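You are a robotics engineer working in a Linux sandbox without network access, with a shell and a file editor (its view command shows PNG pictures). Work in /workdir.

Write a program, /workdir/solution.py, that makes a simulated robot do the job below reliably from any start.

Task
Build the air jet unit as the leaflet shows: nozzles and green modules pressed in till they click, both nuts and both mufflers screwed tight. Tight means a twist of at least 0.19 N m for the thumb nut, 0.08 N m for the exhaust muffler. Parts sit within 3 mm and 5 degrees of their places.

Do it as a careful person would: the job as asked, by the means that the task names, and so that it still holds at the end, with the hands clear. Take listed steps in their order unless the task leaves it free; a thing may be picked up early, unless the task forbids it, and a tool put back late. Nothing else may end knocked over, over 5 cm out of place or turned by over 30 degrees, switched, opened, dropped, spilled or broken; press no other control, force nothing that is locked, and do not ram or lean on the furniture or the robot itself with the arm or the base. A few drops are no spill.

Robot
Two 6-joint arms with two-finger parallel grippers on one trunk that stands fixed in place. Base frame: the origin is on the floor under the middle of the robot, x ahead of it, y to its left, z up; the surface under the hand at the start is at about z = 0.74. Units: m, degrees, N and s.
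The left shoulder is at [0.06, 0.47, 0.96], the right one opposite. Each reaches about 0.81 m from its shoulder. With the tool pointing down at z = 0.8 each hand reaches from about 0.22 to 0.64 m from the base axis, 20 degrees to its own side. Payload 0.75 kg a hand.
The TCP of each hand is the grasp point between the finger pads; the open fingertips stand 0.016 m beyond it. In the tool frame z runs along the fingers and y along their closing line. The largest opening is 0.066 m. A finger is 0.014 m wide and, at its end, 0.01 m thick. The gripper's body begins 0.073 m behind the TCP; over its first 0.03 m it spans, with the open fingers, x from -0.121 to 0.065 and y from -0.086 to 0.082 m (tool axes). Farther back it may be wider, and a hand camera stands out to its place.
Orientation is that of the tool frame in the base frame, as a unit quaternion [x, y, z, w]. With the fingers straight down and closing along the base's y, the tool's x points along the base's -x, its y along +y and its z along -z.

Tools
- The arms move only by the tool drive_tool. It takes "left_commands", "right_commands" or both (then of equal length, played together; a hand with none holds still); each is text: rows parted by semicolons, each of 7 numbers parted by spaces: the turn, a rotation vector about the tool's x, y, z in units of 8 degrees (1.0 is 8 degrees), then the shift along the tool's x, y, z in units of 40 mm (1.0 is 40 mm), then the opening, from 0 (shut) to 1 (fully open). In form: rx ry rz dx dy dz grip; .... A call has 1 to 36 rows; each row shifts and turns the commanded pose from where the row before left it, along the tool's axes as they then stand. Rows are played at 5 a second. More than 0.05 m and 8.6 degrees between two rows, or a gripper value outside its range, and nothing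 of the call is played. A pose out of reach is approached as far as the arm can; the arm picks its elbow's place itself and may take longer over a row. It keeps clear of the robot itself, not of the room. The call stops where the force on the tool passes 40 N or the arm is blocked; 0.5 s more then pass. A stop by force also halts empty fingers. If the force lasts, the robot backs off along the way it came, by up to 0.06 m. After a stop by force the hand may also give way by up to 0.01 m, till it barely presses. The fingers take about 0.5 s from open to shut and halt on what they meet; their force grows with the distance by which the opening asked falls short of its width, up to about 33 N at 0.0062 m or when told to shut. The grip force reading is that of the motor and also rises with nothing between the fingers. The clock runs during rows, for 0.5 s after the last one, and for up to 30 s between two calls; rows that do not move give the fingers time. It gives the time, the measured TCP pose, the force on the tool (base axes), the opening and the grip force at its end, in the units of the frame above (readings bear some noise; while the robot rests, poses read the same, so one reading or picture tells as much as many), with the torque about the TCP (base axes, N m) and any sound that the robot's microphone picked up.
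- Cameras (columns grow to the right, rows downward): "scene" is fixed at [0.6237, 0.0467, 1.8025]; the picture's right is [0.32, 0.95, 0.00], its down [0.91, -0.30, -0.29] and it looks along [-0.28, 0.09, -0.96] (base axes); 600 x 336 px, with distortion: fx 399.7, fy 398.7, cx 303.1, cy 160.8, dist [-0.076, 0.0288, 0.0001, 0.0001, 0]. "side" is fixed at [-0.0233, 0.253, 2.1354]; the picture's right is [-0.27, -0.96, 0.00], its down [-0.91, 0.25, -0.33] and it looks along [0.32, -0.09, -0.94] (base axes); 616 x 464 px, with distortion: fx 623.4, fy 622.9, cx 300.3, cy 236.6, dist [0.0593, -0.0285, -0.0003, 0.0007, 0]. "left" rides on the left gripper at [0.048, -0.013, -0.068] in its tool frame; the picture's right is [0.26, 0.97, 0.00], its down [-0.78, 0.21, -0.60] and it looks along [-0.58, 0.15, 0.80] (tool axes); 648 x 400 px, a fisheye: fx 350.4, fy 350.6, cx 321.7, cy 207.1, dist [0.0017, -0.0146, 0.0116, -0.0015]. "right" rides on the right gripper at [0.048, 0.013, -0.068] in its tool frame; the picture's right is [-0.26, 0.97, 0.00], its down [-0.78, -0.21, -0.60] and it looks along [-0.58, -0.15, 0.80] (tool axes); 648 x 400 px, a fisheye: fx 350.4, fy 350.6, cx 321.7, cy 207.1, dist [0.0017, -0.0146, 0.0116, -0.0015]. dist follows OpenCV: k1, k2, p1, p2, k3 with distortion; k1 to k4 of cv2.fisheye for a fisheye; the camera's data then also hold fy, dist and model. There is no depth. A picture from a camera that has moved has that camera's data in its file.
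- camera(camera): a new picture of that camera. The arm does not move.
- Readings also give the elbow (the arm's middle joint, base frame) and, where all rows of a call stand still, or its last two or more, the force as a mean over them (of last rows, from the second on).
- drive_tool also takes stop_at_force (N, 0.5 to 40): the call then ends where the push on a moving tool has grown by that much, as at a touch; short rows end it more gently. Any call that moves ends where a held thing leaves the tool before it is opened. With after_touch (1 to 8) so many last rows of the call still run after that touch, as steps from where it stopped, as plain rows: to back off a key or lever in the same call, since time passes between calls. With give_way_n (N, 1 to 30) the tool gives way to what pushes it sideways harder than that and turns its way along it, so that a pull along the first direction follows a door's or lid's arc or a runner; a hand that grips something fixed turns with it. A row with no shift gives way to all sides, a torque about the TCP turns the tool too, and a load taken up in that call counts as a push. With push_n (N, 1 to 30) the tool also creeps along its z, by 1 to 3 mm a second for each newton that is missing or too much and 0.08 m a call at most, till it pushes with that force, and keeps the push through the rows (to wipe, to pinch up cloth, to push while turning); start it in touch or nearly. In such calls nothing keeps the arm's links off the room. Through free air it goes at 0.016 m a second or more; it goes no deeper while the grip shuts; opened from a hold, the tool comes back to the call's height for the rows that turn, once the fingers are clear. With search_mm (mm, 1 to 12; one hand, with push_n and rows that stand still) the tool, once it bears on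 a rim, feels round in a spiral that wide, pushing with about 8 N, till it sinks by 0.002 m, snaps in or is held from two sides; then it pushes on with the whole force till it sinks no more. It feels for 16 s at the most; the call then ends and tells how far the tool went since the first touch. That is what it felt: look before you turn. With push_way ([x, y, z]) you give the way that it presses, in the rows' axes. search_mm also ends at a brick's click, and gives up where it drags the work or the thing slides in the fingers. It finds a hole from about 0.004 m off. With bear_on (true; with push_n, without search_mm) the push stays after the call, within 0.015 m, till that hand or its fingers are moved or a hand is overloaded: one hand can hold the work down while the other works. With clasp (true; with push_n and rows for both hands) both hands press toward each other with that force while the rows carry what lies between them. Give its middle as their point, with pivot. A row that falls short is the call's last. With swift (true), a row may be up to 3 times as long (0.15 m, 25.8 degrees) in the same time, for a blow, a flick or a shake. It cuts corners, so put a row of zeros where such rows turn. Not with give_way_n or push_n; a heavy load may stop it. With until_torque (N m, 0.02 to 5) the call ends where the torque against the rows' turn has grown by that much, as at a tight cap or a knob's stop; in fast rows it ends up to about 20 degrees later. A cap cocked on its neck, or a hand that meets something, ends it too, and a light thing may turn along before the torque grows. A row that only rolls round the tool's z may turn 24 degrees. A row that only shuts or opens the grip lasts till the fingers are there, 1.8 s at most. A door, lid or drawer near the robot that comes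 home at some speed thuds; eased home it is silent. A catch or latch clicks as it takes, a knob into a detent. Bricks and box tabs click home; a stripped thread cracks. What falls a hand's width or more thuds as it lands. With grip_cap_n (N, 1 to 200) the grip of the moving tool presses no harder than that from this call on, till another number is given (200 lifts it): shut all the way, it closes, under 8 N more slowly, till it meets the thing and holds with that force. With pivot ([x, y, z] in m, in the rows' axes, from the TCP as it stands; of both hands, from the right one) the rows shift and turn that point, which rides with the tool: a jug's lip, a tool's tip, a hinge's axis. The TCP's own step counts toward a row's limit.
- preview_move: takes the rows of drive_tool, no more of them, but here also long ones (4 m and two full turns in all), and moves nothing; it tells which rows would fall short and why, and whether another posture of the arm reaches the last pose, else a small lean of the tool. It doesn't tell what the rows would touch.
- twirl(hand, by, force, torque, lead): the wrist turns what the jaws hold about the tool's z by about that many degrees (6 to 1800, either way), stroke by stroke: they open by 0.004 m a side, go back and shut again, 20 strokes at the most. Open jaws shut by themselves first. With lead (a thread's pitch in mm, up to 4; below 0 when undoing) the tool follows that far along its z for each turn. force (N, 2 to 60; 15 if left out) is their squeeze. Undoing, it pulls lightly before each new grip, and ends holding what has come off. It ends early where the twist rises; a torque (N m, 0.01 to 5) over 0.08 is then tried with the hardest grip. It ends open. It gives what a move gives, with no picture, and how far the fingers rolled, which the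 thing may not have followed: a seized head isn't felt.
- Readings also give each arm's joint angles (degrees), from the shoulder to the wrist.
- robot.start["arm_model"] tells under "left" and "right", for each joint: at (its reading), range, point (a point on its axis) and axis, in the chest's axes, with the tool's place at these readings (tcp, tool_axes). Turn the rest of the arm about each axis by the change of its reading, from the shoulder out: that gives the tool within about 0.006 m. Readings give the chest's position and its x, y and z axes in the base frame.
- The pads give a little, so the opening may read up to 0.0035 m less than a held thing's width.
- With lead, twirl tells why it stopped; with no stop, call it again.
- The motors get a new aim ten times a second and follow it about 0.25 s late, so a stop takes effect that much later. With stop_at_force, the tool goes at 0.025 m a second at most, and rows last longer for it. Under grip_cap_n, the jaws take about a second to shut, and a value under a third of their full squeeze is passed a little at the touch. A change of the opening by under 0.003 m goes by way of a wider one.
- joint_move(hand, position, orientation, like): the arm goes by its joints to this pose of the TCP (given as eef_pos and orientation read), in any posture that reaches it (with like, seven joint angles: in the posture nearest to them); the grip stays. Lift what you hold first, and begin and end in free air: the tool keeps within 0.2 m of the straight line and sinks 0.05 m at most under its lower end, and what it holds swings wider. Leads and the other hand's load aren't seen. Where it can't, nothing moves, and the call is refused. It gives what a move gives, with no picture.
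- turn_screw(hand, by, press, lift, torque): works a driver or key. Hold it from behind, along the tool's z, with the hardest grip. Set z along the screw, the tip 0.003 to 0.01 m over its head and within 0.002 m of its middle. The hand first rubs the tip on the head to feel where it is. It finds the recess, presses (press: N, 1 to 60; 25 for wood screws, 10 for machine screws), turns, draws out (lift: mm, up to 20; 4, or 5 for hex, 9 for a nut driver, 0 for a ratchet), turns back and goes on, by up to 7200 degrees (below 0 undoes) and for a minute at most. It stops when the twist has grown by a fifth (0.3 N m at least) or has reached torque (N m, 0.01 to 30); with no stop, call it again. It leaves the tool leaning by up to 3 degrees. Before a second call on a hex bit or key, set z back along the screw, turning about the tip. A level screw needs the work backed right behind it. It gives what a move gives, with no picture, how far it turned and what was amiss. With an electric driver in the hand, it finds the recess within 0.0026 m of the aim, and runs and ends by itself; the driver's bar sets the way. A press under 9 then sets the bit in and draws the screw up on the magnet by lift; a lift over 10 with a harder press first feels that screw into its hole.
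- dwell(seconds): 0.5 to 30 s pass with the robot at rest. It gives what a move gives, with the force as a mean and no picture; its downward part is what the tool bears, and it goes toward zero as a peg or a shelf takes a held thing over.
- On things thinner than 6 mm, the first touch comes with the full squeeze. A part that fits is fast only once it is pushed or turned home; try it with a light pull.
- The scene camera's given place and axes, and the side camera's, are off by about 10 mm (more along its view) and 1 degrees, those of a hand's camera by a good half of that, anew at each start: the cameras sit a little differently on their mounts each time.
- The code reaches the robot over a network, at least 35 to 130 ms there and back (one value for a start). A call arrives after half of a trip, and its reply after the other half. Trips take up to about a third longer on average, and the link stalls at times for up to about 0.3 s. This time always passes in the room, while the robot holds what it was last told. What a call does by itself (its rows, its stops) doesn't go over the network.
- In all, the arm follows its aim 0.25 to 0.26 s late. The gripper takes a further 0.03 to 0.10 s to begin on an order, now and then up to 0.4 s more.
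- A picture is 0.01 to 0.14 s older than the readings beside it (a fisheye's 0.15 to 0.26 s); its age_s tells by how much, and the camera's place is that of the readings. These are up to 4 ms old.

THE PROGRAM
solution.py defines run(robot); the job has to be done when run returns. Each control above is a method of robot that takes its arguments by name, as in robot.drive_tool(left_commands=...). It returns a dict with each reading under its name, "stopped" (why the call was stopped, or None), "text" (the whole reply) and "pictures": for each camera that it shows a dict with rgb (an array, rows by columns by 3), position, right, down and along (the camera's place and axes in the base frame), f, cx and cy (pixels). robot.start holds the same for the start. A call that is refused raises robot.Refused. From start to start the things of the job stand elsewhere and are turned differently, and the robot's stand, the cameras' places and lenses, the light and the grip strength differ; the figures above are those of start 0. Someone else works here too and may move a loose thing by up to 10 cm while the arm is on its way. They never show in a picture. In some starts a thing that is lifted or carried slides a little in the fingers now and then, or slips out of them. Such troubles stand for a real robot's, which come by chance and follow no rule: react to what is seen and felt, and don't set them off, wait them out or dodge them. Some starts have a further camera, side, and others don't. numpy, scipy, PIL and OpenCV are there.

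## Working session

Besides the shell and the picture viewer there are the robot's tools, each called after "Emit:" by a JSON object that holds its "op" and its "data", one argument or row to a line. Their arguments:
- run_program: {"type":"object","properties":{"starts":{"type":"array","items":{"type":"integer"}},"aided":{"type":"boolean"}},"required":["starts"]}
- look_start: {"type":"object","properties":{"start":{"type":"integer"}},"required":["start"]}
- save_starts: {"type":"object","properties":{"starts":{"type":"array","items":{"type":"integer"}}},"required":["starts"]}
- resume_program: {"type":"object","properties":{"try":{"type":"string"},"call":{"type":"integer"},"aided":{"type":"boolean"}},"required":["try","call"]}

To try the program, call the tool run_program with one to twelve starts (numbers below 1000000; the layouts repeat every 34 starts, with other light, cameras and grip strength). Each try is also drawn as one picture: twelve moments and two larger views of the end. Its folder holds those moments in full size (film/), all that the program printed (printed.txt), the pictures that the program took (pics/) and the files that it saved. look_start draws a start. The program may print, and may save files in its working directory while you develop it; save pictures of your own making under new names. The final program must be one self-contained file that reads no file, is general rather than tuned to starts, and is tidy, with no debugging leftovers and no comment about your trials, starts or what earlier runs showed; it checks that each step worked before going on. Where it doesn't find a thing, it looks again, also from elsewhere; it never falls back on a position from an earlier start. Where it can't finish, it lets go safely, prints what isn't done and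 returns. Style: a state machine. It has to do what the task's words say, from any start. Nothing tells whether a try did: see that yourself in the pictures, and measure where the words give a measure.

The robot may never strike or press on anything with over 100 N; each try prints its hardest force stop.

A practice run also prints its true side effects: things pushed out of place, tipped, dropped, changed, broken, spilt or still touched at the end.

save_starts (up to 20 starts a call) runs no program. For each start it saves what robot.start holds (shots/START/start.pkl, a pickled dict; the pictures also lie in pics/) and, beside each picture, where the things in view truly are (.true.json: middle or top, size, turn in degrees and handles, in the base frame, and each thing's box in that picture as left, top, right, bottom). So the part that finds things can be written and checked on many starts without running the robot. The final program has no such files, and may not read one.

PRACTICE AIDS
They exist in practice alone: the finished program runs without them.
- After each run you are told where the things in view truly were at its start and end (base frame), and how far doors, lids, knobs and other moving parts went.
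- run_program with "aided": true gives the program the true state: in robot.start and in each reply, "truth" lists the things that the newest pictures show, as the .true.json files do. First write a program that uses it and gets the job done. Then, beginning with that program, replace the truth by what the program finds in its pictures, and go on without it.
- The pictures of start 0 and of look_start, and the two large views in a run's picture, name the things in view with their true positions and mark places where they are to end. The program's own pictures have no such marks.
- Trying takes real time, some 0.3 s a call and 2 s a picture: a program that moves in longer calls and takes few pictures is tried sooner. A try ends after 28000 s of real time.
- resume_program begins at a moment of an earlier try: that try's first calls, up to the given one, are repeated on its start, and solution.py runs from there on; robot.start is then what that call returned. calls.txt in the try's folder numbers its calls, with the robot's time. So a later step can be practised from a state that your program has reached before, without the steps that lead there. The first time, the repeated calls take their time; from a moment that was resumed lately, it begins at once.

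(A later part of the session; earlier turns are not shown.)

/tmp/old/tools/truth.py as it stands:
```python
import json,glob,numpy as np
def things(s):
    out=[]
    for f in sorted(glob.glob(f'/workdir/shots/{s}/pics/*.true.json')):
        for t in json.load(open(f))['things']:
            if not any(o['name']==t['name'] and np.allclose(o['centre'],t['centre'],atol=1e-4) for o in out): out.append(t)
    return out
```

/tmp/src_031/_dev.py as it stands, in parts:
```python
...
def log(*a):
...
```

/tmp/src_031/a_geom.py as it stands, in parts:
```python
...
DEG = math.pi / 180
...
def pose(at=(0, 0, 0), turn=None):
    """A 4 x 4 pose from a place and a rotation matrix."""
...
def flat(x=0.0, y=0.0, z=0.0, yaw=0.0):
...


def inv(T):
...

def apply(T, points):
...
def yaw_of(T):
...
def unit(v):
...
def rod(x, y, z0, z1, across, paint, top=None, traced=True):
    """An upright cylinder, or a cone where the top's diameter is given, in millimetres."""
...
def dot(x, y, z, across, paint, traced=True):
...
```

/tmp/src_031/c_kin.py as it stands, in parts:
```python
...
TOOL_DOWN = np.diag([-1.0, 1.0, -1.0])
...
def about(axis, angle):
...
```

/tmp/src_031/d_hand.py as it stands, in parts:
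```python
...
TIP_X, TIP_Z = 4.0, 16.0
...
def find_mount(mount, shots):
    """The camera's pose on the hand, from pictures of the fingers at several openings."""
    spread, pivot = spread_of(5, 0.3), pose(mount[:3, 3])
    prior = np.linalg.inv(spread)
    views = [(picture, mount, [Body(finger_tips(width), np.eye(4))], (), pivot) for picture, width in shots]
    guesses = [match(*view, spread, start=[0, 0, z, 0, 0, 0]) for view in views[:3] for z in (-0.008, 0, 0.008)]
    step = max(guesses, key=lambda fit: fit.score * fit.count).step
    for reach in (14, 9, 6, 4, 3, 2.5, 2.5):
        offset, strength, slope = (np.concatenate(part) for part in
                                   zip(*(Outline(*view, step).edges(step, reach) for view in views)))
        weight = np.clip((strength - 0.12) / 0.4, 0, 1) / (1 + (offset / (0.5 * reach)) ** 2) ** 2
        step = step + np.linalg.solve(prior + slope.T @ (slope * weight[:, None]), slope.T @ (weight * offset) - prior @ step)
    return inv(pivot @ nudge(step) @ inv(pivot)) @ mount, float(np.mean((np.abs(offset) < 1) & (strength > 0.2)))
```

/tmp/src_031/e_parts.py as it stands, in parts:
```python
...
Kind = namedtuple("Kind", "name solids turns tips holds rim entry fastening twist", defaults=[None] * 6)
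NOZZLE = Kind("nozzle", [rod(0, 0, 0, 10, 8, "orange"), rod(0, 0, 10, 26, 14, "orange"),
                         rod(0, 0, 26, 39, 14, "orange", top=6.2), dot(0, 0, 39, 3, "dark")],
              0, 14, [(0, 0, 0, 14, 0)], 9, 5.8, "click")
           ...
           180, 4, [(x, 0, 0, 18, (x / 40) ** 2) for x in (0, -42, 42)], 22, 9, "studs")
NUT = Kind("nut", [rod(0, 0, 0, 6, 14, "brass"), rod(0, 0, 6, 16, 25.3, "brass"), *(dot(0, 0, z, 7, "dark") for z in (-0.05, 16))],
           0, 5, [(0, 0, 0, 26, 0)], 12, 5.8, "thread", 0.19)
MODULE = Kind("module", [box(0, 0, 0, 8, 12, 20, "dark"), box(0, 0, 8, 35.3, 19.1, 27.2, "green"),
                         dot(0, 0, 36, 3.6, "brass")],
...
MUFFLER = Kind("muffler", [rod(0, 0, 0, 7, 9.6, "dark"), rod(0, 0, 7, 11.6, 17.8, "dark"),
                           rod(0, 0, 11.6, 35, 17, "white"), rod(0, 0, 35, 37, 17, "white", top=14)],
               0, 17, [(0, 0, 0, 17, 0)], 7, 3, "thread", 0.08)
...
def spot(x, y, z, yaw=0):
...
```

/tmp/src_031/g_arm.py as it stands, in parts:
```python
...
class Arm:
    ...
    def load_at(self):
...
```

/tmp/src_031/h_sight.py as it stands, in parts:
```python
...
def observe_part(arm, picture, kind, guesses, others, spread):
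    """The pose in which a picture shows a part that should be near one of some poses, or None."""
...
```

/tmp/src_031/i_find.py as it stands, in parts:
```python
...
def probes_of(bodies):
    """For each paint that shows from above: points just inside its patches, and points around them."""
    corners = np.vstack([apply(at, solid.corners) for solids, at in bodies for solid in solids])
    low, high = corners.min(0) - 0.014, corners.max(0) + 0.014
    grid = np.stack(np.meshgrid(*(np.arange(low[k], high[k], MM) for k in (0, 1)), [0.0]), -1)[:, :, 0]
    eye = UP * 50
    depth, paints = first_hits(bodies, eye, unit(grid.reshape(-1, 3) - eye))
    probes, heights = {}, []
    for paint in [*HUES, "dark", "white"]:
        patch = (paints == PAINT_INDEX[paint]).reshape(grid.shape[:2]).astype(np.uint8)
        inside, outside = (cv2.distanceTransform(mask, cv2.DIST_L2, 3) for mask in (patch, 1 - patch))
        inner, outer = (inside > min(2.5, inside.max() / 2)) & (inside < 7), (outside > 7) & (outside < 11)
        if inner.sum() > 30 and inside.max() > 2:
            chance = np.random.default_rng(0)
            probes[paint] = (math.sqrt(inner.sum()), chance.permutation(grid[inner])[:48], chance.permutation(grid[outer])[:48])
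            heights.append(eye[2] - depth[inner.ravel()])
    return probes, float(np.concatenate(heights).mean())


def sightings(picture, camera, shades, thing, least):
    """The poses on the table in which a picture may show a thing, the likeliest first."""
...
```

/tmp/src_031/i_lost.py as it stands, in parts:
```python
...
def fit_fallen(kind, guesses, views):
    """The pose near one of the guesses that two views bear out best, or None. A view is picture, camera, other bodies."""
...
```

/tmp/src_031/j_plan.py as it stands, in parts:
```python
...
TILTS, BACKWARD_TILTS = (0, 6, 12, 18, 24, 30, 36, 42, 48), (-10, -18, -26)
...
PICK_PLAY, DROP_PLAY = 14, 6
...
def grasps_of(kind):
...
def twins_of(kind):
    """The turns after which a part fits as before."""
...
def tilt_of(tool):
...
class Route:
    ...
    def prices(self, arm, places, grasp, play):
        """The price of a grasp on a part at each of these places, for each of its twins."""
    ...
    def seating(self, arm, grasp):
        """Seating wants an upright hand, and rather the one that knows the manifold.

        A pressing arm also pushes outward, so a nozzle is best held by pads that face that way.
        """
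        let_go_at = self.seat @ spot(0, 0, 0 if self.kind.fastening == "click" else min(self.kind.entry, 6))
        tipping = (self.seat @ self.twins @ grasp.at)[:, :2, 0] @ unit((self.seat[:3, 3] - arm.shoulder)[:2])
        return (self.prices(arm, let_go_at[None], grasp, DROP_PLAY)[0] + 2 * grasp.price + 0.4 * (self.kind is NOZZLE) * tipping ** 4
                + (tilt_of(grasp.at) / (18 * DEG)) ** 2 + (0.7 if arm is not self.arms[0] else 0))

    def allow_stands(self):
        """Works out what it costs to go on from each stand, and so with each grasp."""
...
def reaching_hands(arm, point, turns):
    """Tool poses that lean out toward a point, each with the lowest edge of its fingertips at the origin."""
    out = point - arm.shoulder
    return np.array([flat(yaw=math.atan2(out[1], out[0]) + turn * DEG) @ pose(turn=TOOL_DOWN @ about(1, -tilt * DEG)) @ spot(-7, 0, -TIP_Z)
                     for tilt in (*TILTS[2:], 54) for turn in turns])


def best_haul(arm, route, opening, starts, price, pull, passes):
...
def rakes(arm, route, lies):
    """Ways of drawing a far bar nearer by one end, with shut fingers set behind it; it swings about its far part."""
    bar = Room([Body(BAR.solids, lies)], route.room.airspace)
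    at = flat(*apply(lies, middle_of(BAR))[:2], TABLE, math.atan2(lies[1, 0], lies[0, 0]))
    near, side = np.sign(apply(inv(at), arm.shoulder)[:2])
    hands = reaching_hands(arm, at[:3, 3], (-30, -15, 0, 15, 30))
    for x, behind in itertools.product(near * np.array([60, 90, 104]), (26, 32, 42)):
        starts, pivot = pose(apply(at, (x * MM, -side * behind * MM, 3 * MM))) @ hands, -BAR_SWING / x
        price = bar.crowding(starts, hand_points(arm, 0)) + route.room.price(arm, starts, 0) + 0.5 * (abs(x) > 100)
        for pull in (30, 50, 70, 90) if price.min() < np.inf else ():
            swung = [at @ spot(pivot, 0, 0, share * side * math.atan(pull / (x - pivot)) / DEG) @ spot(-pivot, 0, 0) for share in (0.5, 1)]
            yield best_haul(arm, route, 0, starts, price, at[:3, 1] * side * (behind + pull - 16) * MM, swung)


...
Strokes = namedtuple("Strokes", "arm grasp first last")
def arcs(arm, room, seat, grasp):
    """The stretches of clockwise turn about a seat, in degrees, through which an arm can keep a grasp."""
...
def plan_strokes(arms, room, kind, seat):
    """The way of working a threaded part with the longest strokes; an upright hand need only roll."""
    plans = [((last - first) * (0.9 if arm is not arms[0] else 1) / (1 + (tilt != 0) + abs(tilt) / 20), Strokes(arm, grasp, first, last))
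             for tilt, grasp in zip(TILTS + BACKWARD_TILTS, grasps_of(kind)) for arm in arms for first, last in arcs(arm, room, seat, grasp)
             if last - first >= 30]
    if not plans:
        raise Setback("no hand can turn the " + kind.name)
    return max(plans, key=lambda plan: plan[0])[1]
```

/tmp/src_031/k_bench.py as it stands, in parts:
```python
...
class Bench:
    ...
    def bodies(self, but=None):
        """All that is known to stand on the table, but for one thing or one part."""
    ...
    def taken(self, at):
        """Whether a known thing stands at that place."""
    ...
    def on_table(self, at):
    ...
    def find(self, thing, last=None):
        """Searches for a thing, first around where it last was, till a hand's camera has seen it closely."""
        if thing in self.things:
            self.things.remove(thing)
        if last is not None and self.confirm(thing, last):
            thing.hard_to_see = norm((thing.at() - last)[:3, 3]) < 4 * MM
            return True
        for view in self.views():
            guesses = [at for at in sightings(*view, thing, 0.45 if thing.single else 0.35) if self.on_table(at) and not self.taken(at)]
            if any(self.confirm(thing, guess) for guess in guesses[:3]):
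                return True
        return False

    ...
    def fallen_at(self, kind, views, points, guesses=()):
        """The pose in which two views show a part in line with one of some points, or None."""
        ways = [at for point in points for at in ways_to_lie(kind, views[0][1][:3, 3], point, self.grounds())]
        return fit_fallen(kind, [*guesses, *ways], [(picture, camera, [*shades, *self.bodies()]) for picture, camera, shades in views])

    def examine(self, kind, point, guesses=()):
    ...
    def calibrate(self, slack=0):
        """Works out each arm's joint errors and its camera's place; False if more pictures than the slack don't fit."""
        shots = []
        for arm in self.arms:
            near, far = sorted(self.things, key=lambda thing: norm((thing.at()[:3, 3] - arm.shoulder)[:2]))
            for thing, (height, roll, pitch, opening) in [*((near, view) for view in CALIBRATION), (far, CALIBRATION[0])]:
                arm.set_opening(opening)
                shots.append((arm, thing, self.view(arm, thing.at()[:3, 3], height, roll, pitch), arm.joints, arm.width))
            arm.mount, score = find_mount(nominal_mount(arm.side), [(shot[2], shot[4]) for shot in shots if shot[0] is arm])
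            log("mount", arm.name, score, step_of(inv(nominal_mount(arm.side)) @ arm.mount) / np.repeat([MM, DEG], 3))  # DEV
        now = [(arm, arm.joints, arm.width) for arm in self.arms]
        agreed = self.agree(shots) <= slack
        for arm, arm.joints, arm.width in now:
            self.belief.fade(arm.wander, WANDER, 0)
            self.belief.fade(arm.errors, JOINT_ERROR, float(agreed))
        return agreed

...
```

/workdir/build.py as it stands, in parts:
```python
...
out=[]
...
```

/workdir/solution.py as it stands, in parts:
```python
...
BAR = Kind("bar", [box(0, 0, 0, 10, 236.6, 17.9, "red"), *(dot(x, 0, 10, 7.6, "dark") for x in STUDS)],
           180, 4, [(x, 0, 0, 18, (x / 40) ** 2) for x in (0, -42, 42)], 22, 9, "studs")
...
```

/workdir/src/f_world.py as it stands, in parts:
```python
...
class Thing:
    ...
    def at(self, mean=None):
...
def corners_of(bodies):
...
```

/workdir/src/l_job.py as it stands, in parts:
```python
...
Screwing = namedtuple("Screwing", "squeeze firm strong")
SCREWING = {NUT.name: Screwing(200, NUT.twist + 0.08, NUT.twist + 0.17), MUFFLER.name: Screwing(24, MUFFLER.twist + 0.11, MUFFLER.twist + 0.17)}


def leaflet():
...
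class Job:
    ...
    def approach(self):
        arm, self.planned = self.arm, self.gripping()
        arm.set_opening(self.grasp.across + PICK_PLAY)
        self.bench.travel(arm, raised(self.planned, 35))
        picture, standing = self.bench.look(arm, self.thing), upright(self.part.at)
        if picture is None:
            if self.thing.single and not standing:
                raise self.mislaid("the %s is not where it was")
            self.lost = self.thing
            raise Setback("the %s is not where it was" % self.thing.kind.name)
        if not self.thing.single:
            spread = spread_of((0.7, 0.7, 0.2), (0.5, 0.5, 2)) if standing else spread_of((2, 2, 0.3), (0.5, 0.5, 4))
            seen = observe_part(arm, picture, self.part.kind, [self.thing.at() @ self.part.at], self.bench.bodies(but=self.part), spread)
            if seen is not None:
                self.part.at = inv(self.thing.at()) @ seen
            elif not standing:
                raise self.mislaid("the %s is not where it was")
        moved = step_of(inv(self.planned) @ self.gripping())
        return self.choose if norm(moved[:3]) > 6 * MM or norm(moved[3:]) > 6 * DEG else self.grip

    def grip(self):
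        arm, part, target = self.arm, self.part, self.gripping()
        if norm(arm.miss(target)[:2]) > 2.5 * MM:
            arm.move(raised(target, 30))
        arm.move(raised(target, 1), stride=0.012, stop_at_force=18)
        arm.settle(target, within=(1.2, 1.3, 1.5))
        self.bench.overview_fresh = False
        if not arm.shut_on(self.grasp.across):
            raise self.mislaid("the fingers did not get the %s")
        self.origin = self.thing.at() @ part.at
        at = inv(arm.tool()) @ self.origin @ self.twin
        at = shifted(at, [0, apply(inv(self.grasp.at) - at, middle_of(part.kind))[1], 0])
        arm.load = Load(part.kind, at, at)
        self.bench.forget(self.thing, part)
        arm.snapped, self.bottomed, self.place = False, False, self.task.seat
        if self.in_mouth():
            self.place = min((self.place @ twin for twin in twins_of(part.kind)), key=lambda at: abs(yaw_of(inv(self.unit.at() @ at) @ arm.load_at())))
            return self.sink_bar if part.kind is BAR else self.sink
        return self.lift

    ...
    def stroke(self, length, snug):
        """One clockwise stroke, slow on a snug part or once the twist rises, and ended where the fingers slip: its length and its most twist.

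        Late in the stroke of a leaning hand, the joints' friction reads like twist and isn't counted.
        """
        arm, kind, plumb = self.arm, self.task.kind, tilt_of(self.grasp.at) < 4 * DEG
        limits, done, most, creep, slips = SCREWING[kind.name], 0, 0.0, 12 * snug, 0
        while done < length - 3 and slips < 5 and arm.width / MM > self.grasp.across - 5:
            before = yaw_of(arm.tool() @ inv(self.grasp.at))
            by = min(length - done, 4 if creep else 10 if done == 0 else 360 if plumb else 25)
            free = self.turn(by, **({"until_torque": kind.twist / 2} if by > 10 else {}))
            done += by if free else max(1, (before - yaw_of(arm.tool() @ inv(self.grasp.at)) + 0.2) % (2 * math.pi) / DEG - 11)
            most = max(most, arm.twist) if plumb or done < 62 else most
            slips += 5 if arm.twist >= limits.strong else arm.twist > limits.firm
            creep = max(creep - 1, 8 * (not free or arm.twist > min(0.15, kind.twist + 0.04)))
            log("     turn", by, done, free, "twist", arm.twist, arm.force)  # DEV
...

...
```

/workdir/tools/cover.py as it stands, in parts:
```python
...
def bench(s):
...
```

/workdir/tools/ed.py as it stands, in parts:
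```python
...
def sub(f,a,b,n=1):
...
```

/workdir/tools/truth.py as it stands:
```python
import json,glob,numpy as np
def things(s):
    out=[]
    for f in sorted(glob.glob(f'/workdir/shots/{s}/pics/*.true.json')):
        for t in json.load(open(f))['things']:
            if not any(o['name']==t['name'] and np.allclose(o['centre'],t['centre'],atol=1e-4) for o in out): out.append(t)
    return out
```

```bash
cd /workdir && cat tools/ed.py; grep -h "^mount" runs/03*/log.txt runs/029*/log.txt | awk '{print $3}' | sort -n | head -5; python3 - <<'E'
import sys; sys.path.insert(0,'tools')
from ed import sub
sub('e_parts.py','''NUT = Kind("nut", [rod(0, 0, 0, 6, 14, "brass"), rod(0, 0, 6, 16, 25.3, "brass"), *(dot(0, 0, z, 7, "dark") for z in (-0.05, 16))],
''','''NUT = Kind("nut", [rod(0, 0, 0, 6, 14, "brass"), rod(0, 0, 6, 16, 25.3, "brass"),
                   *(dot(0, 0, z, 7, "dark") for z in (-0.05, 16))],
''')
sub('j_plan.py','''        return (self.prices(arm, let_go_at[None], grasp, DROP_PLAY)[0] + 2 * grasp.price + 0.4 * (self.kind is NOZZLE) * tipping ** 4
                + (tilt_of(grasp.at) / (18 * DEG)) ** 2 + (0.7 if arm is not self.arms[0] else 0))
''','''        return (self.prices(arm, let_go_at[None], grasp, DROP_PLAY)[0] + 2 * grasp.price
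                + 0.4 * (self.kind is NOZZLE) * tipping ** 4
                + (tilt_of(grasp.at) / (18 * DEG)) ** 2 + (0.7 if arm is not self.arms[0] else 0))
''')
sub('j_plan.py','''    out = point - arm.shoulder
    return np.array([flat(yaw=math.atan2(out[1], out[0]) + turn * DEG) @ pose(turn=TOOL_DOWN @ about(1, -tilt * DEG)) @ spot(-7, 0, -TIP_Z)
                     for tilt in (*TILTS[2:], 54) for turn in turns])
''','''    out = point - arm.shoulder
    facing = math.atan2(out[1], out[0])
    return np.array([flat(yaw=facing + turn * DEG) @ pose(turn=TOOL_DOWN @ about(1, -tilt * DEG)) @ spot(-7, 0, -TIP_Z)
                     for tilt in (*TILTS[2:], 54) for turn in turns])
''')
sub('j_plan.py','''            swung = [at @ spot(pivot, 0, 0, share * side * math.atan(pull / (x - pivot)) / DEG) @ spot(-pivot, 0, 0) for share in (0.5, 1)]
''','''            swing = side * math.atan(pull / (x - pivot)) / DEG
            swung = [at @ spot(pivot, 0, 0, share * swing) @ spot(-pivot, 0, 0) for share in (0.5, 1)]
''')
sub('j_plan.py','''    plans = [((last - first) * (0.9 if arm is not arms[0] else 1) / (1 + (tilt != 0) + abs(tilt) / 20), Strokes(arm, grasp, first, last))
             for tilt, grasp in zip(TILTS + BACKWARD_TILTS, grasps_of(kind)) for arm in arms for first, last in arcs(arm, room, seat, grasp)
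             if last - first >= 30]
''','''    plans = []
    for (tilt, grasp), arm in itertools.product(zip(TILTS + BACKWARD_TILTS, grasps_of(kind)), arms):
        worth = (1 if arm is arms[0] else 0.9) / (1 + (tilt != 0) + abs(tilt) / 20)
        plans += [((last - first) * worth, Strokes(arm, grasp, first, last))
                  for first, last in arcs(arm, room, seat, grasp) if last - first >= 30]
''')
sub('k_bench.py','''            guesses = [at for at in sightings(*view, thing, 0.45 if thing.single else 0.35) if self.on_table(at) and not self.taken(at)]
''','''            guesses = [at for at in sightings(*view, thing, 0.45 if thing.single else 0.35)
                       if self.on_table(at) and not self.taken(at)]
''')
sub('k_bench.py','''        return fit_fallen(kind, [*guesses, *ways], [(picture, camera, [*shades, *self.bodies()]) for picture, camera, shades in views])
''','''        views = [(picture, camera, [*shades, *self.bodies()]) for picture, camera, shades in views]
        return fit_fallen(kind, [*guesses, *ways], views)
''')
sub('k_bench.py','''            arm.mount, score = find_mount(''','''            arm.mount = find_mount(''')
sub('k_bench.py','''log("mount", arm.name, score, ''','''log("mount", arm.name, ''')
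sub('d_hand.py','''@ inv(pivot)) @ mount, float(np.mean((np.abs(offset) < 1) & (strength > 0.2)))''','''@ inv(pivot)) @ mount''')
sub('l_job.py','''SCREWING = {NUT.name: Screwing(200, NUT.twist + 0.08, NUT.twist + 0.17), MUFFLER.name: Screwing(24, MUFFLER.twist + 0.11, MUFFLER.twist + 0.17)}
''','''SCREWING = {NUT.name: Screwing(200, NUT.twist + 0.08, NUT.twist + 0.17),
            MUFFLER.name: Screwing(24, MUFFLER.twist + 0.11, MUFFLER.twist + 0.17)}
''')
sub('l_job.py','''            seen = observe_part(arm, picture, self.part.kind, [self.thing.at() @ self.part.at], self.bench.bodies(but=self.part), spread)
''','''            expected, others = self.thing.at() @ self.part.at, self.bench.bodies(but=self.part)
            seen = observe_part(arm, picture, self.part.kind, [expected], others, spread)
''')
sub('l_job.py','''            self.place = min((self.place @ twin for twin in twins_of(part.kind)), key=lambda at: abs(yaw_of(inv(self.unit.at() @ at) @ arm.load_at())))
''','''            held = inv(self.unit.at()) @ arm.load_at()
            self.place = min(self.place @ twins_of(part.kind), key=lambda place: abs(yaw_of(inv(place) @ held)))
''')
sub('l_job.py','''        """One clockwise stroke, slow on a snug part or once the twist rises, and ended where the fingers slip: its length and its most twist.

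        Late in the stroke of a leaning hand, the joints' friction reads like twist and isn't counted.
''','''        """One clockwise stroke: its length and its most twist.

        It goes slowly on a snug part or once the twist rises, and ends where the fingers slip.
        Late in the stroke of a leaning hand, the joints' friction reads like twist and isn't counted.
''')
sub('i_find.py','''    corners = np.vstack([apply(at, solid.corners) for solids, at in bodies for solid in solids])
''','''    corners = corners_of(bodies)
''')
E
grep -n "find_mount" -r src tools | grep -v pyc; python3 build.py && python3 tools/tsurvey.py 031_start216 2>&1 | tail -5
```

```text
import re
def sub(f,a,b,n=1):
    s=open(__import__('os').path.join('/workdir/src',f)).read(); assert s.count(a)>=1,(f,a); 
    if n==1: assert s.count(a)==1,(f,a,s.count(a))
    open(__import__('os').path.join('/workdir/src',f),'w').write(s.replace(a,b))
0.83
0.83
0.83
0.86
0.88
src/d_hand.py:44:def find_mount(mount, shots):
src/k_bench.py:250:            arm.mount = find_mount(nominal_mount(arm.side), [(shot[2], shot[4]) for shot in shots if shot[0] is arm])
tools/tsurvey.py:45:    k_bench.find_mount=lambda m,s:(b.mounts['left' if np.allclose(m,nominal_mount(1)) else 'right'],1)
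tools/data5.py:9:        mt[h],sc=find_mount(nominal_mount(k),many)
2489 lines
031_start216 ERR ValueError('setting an array element with a sequence. The requested array has an inhomogeneous shape after 1 dimensions. The detected shape was (2,) + inhomogeneous part.')
grep: src/__pycache__/d_hand.cpython-313.pyc: binary file matches
```

```bash
cd /workdir && sed -i "s/(b.mounts\['left' if np.allclose(m,nominal_mount(1)) else 'right'\],1)/b.mounts['left' if np.allclose(m,nominal_mount(1)) else 'right']/" tools/tsurvey.py && python3 tools/tsurvey.py 031_start216 2>&1 | tail -5; cat > /tmp/t.py <<'E'
import sys; sys.path.insert(0,'/workdir')
import solution as S, numpy as np
from solution import *
print(min(spot(0,18,45.3) @ twins_of(BAR), key=lambda p: abs(yaw_of(inv(p)@spot(0,0,0,170)))))
E
python3 /tmp/t.py; cp solution.py /tmp/sol_032.py; rm -rf /tmp/src_032; cp -r src /tmp/src_032
```

```text
031_start216    mani    5mm 0.91/286 tray    7mm 1.00/399 | True 2 99 97 88 99 99 98 98 97 94 98 99 98 |  0.4 13s
[[-1.     -0.      0.      0.    ]
 [ 0.     -1.      0.      0.018 ]
 [ 0.      0.      1.      0.0453]
 [ 0.      0.      0.      1.    ]]
```

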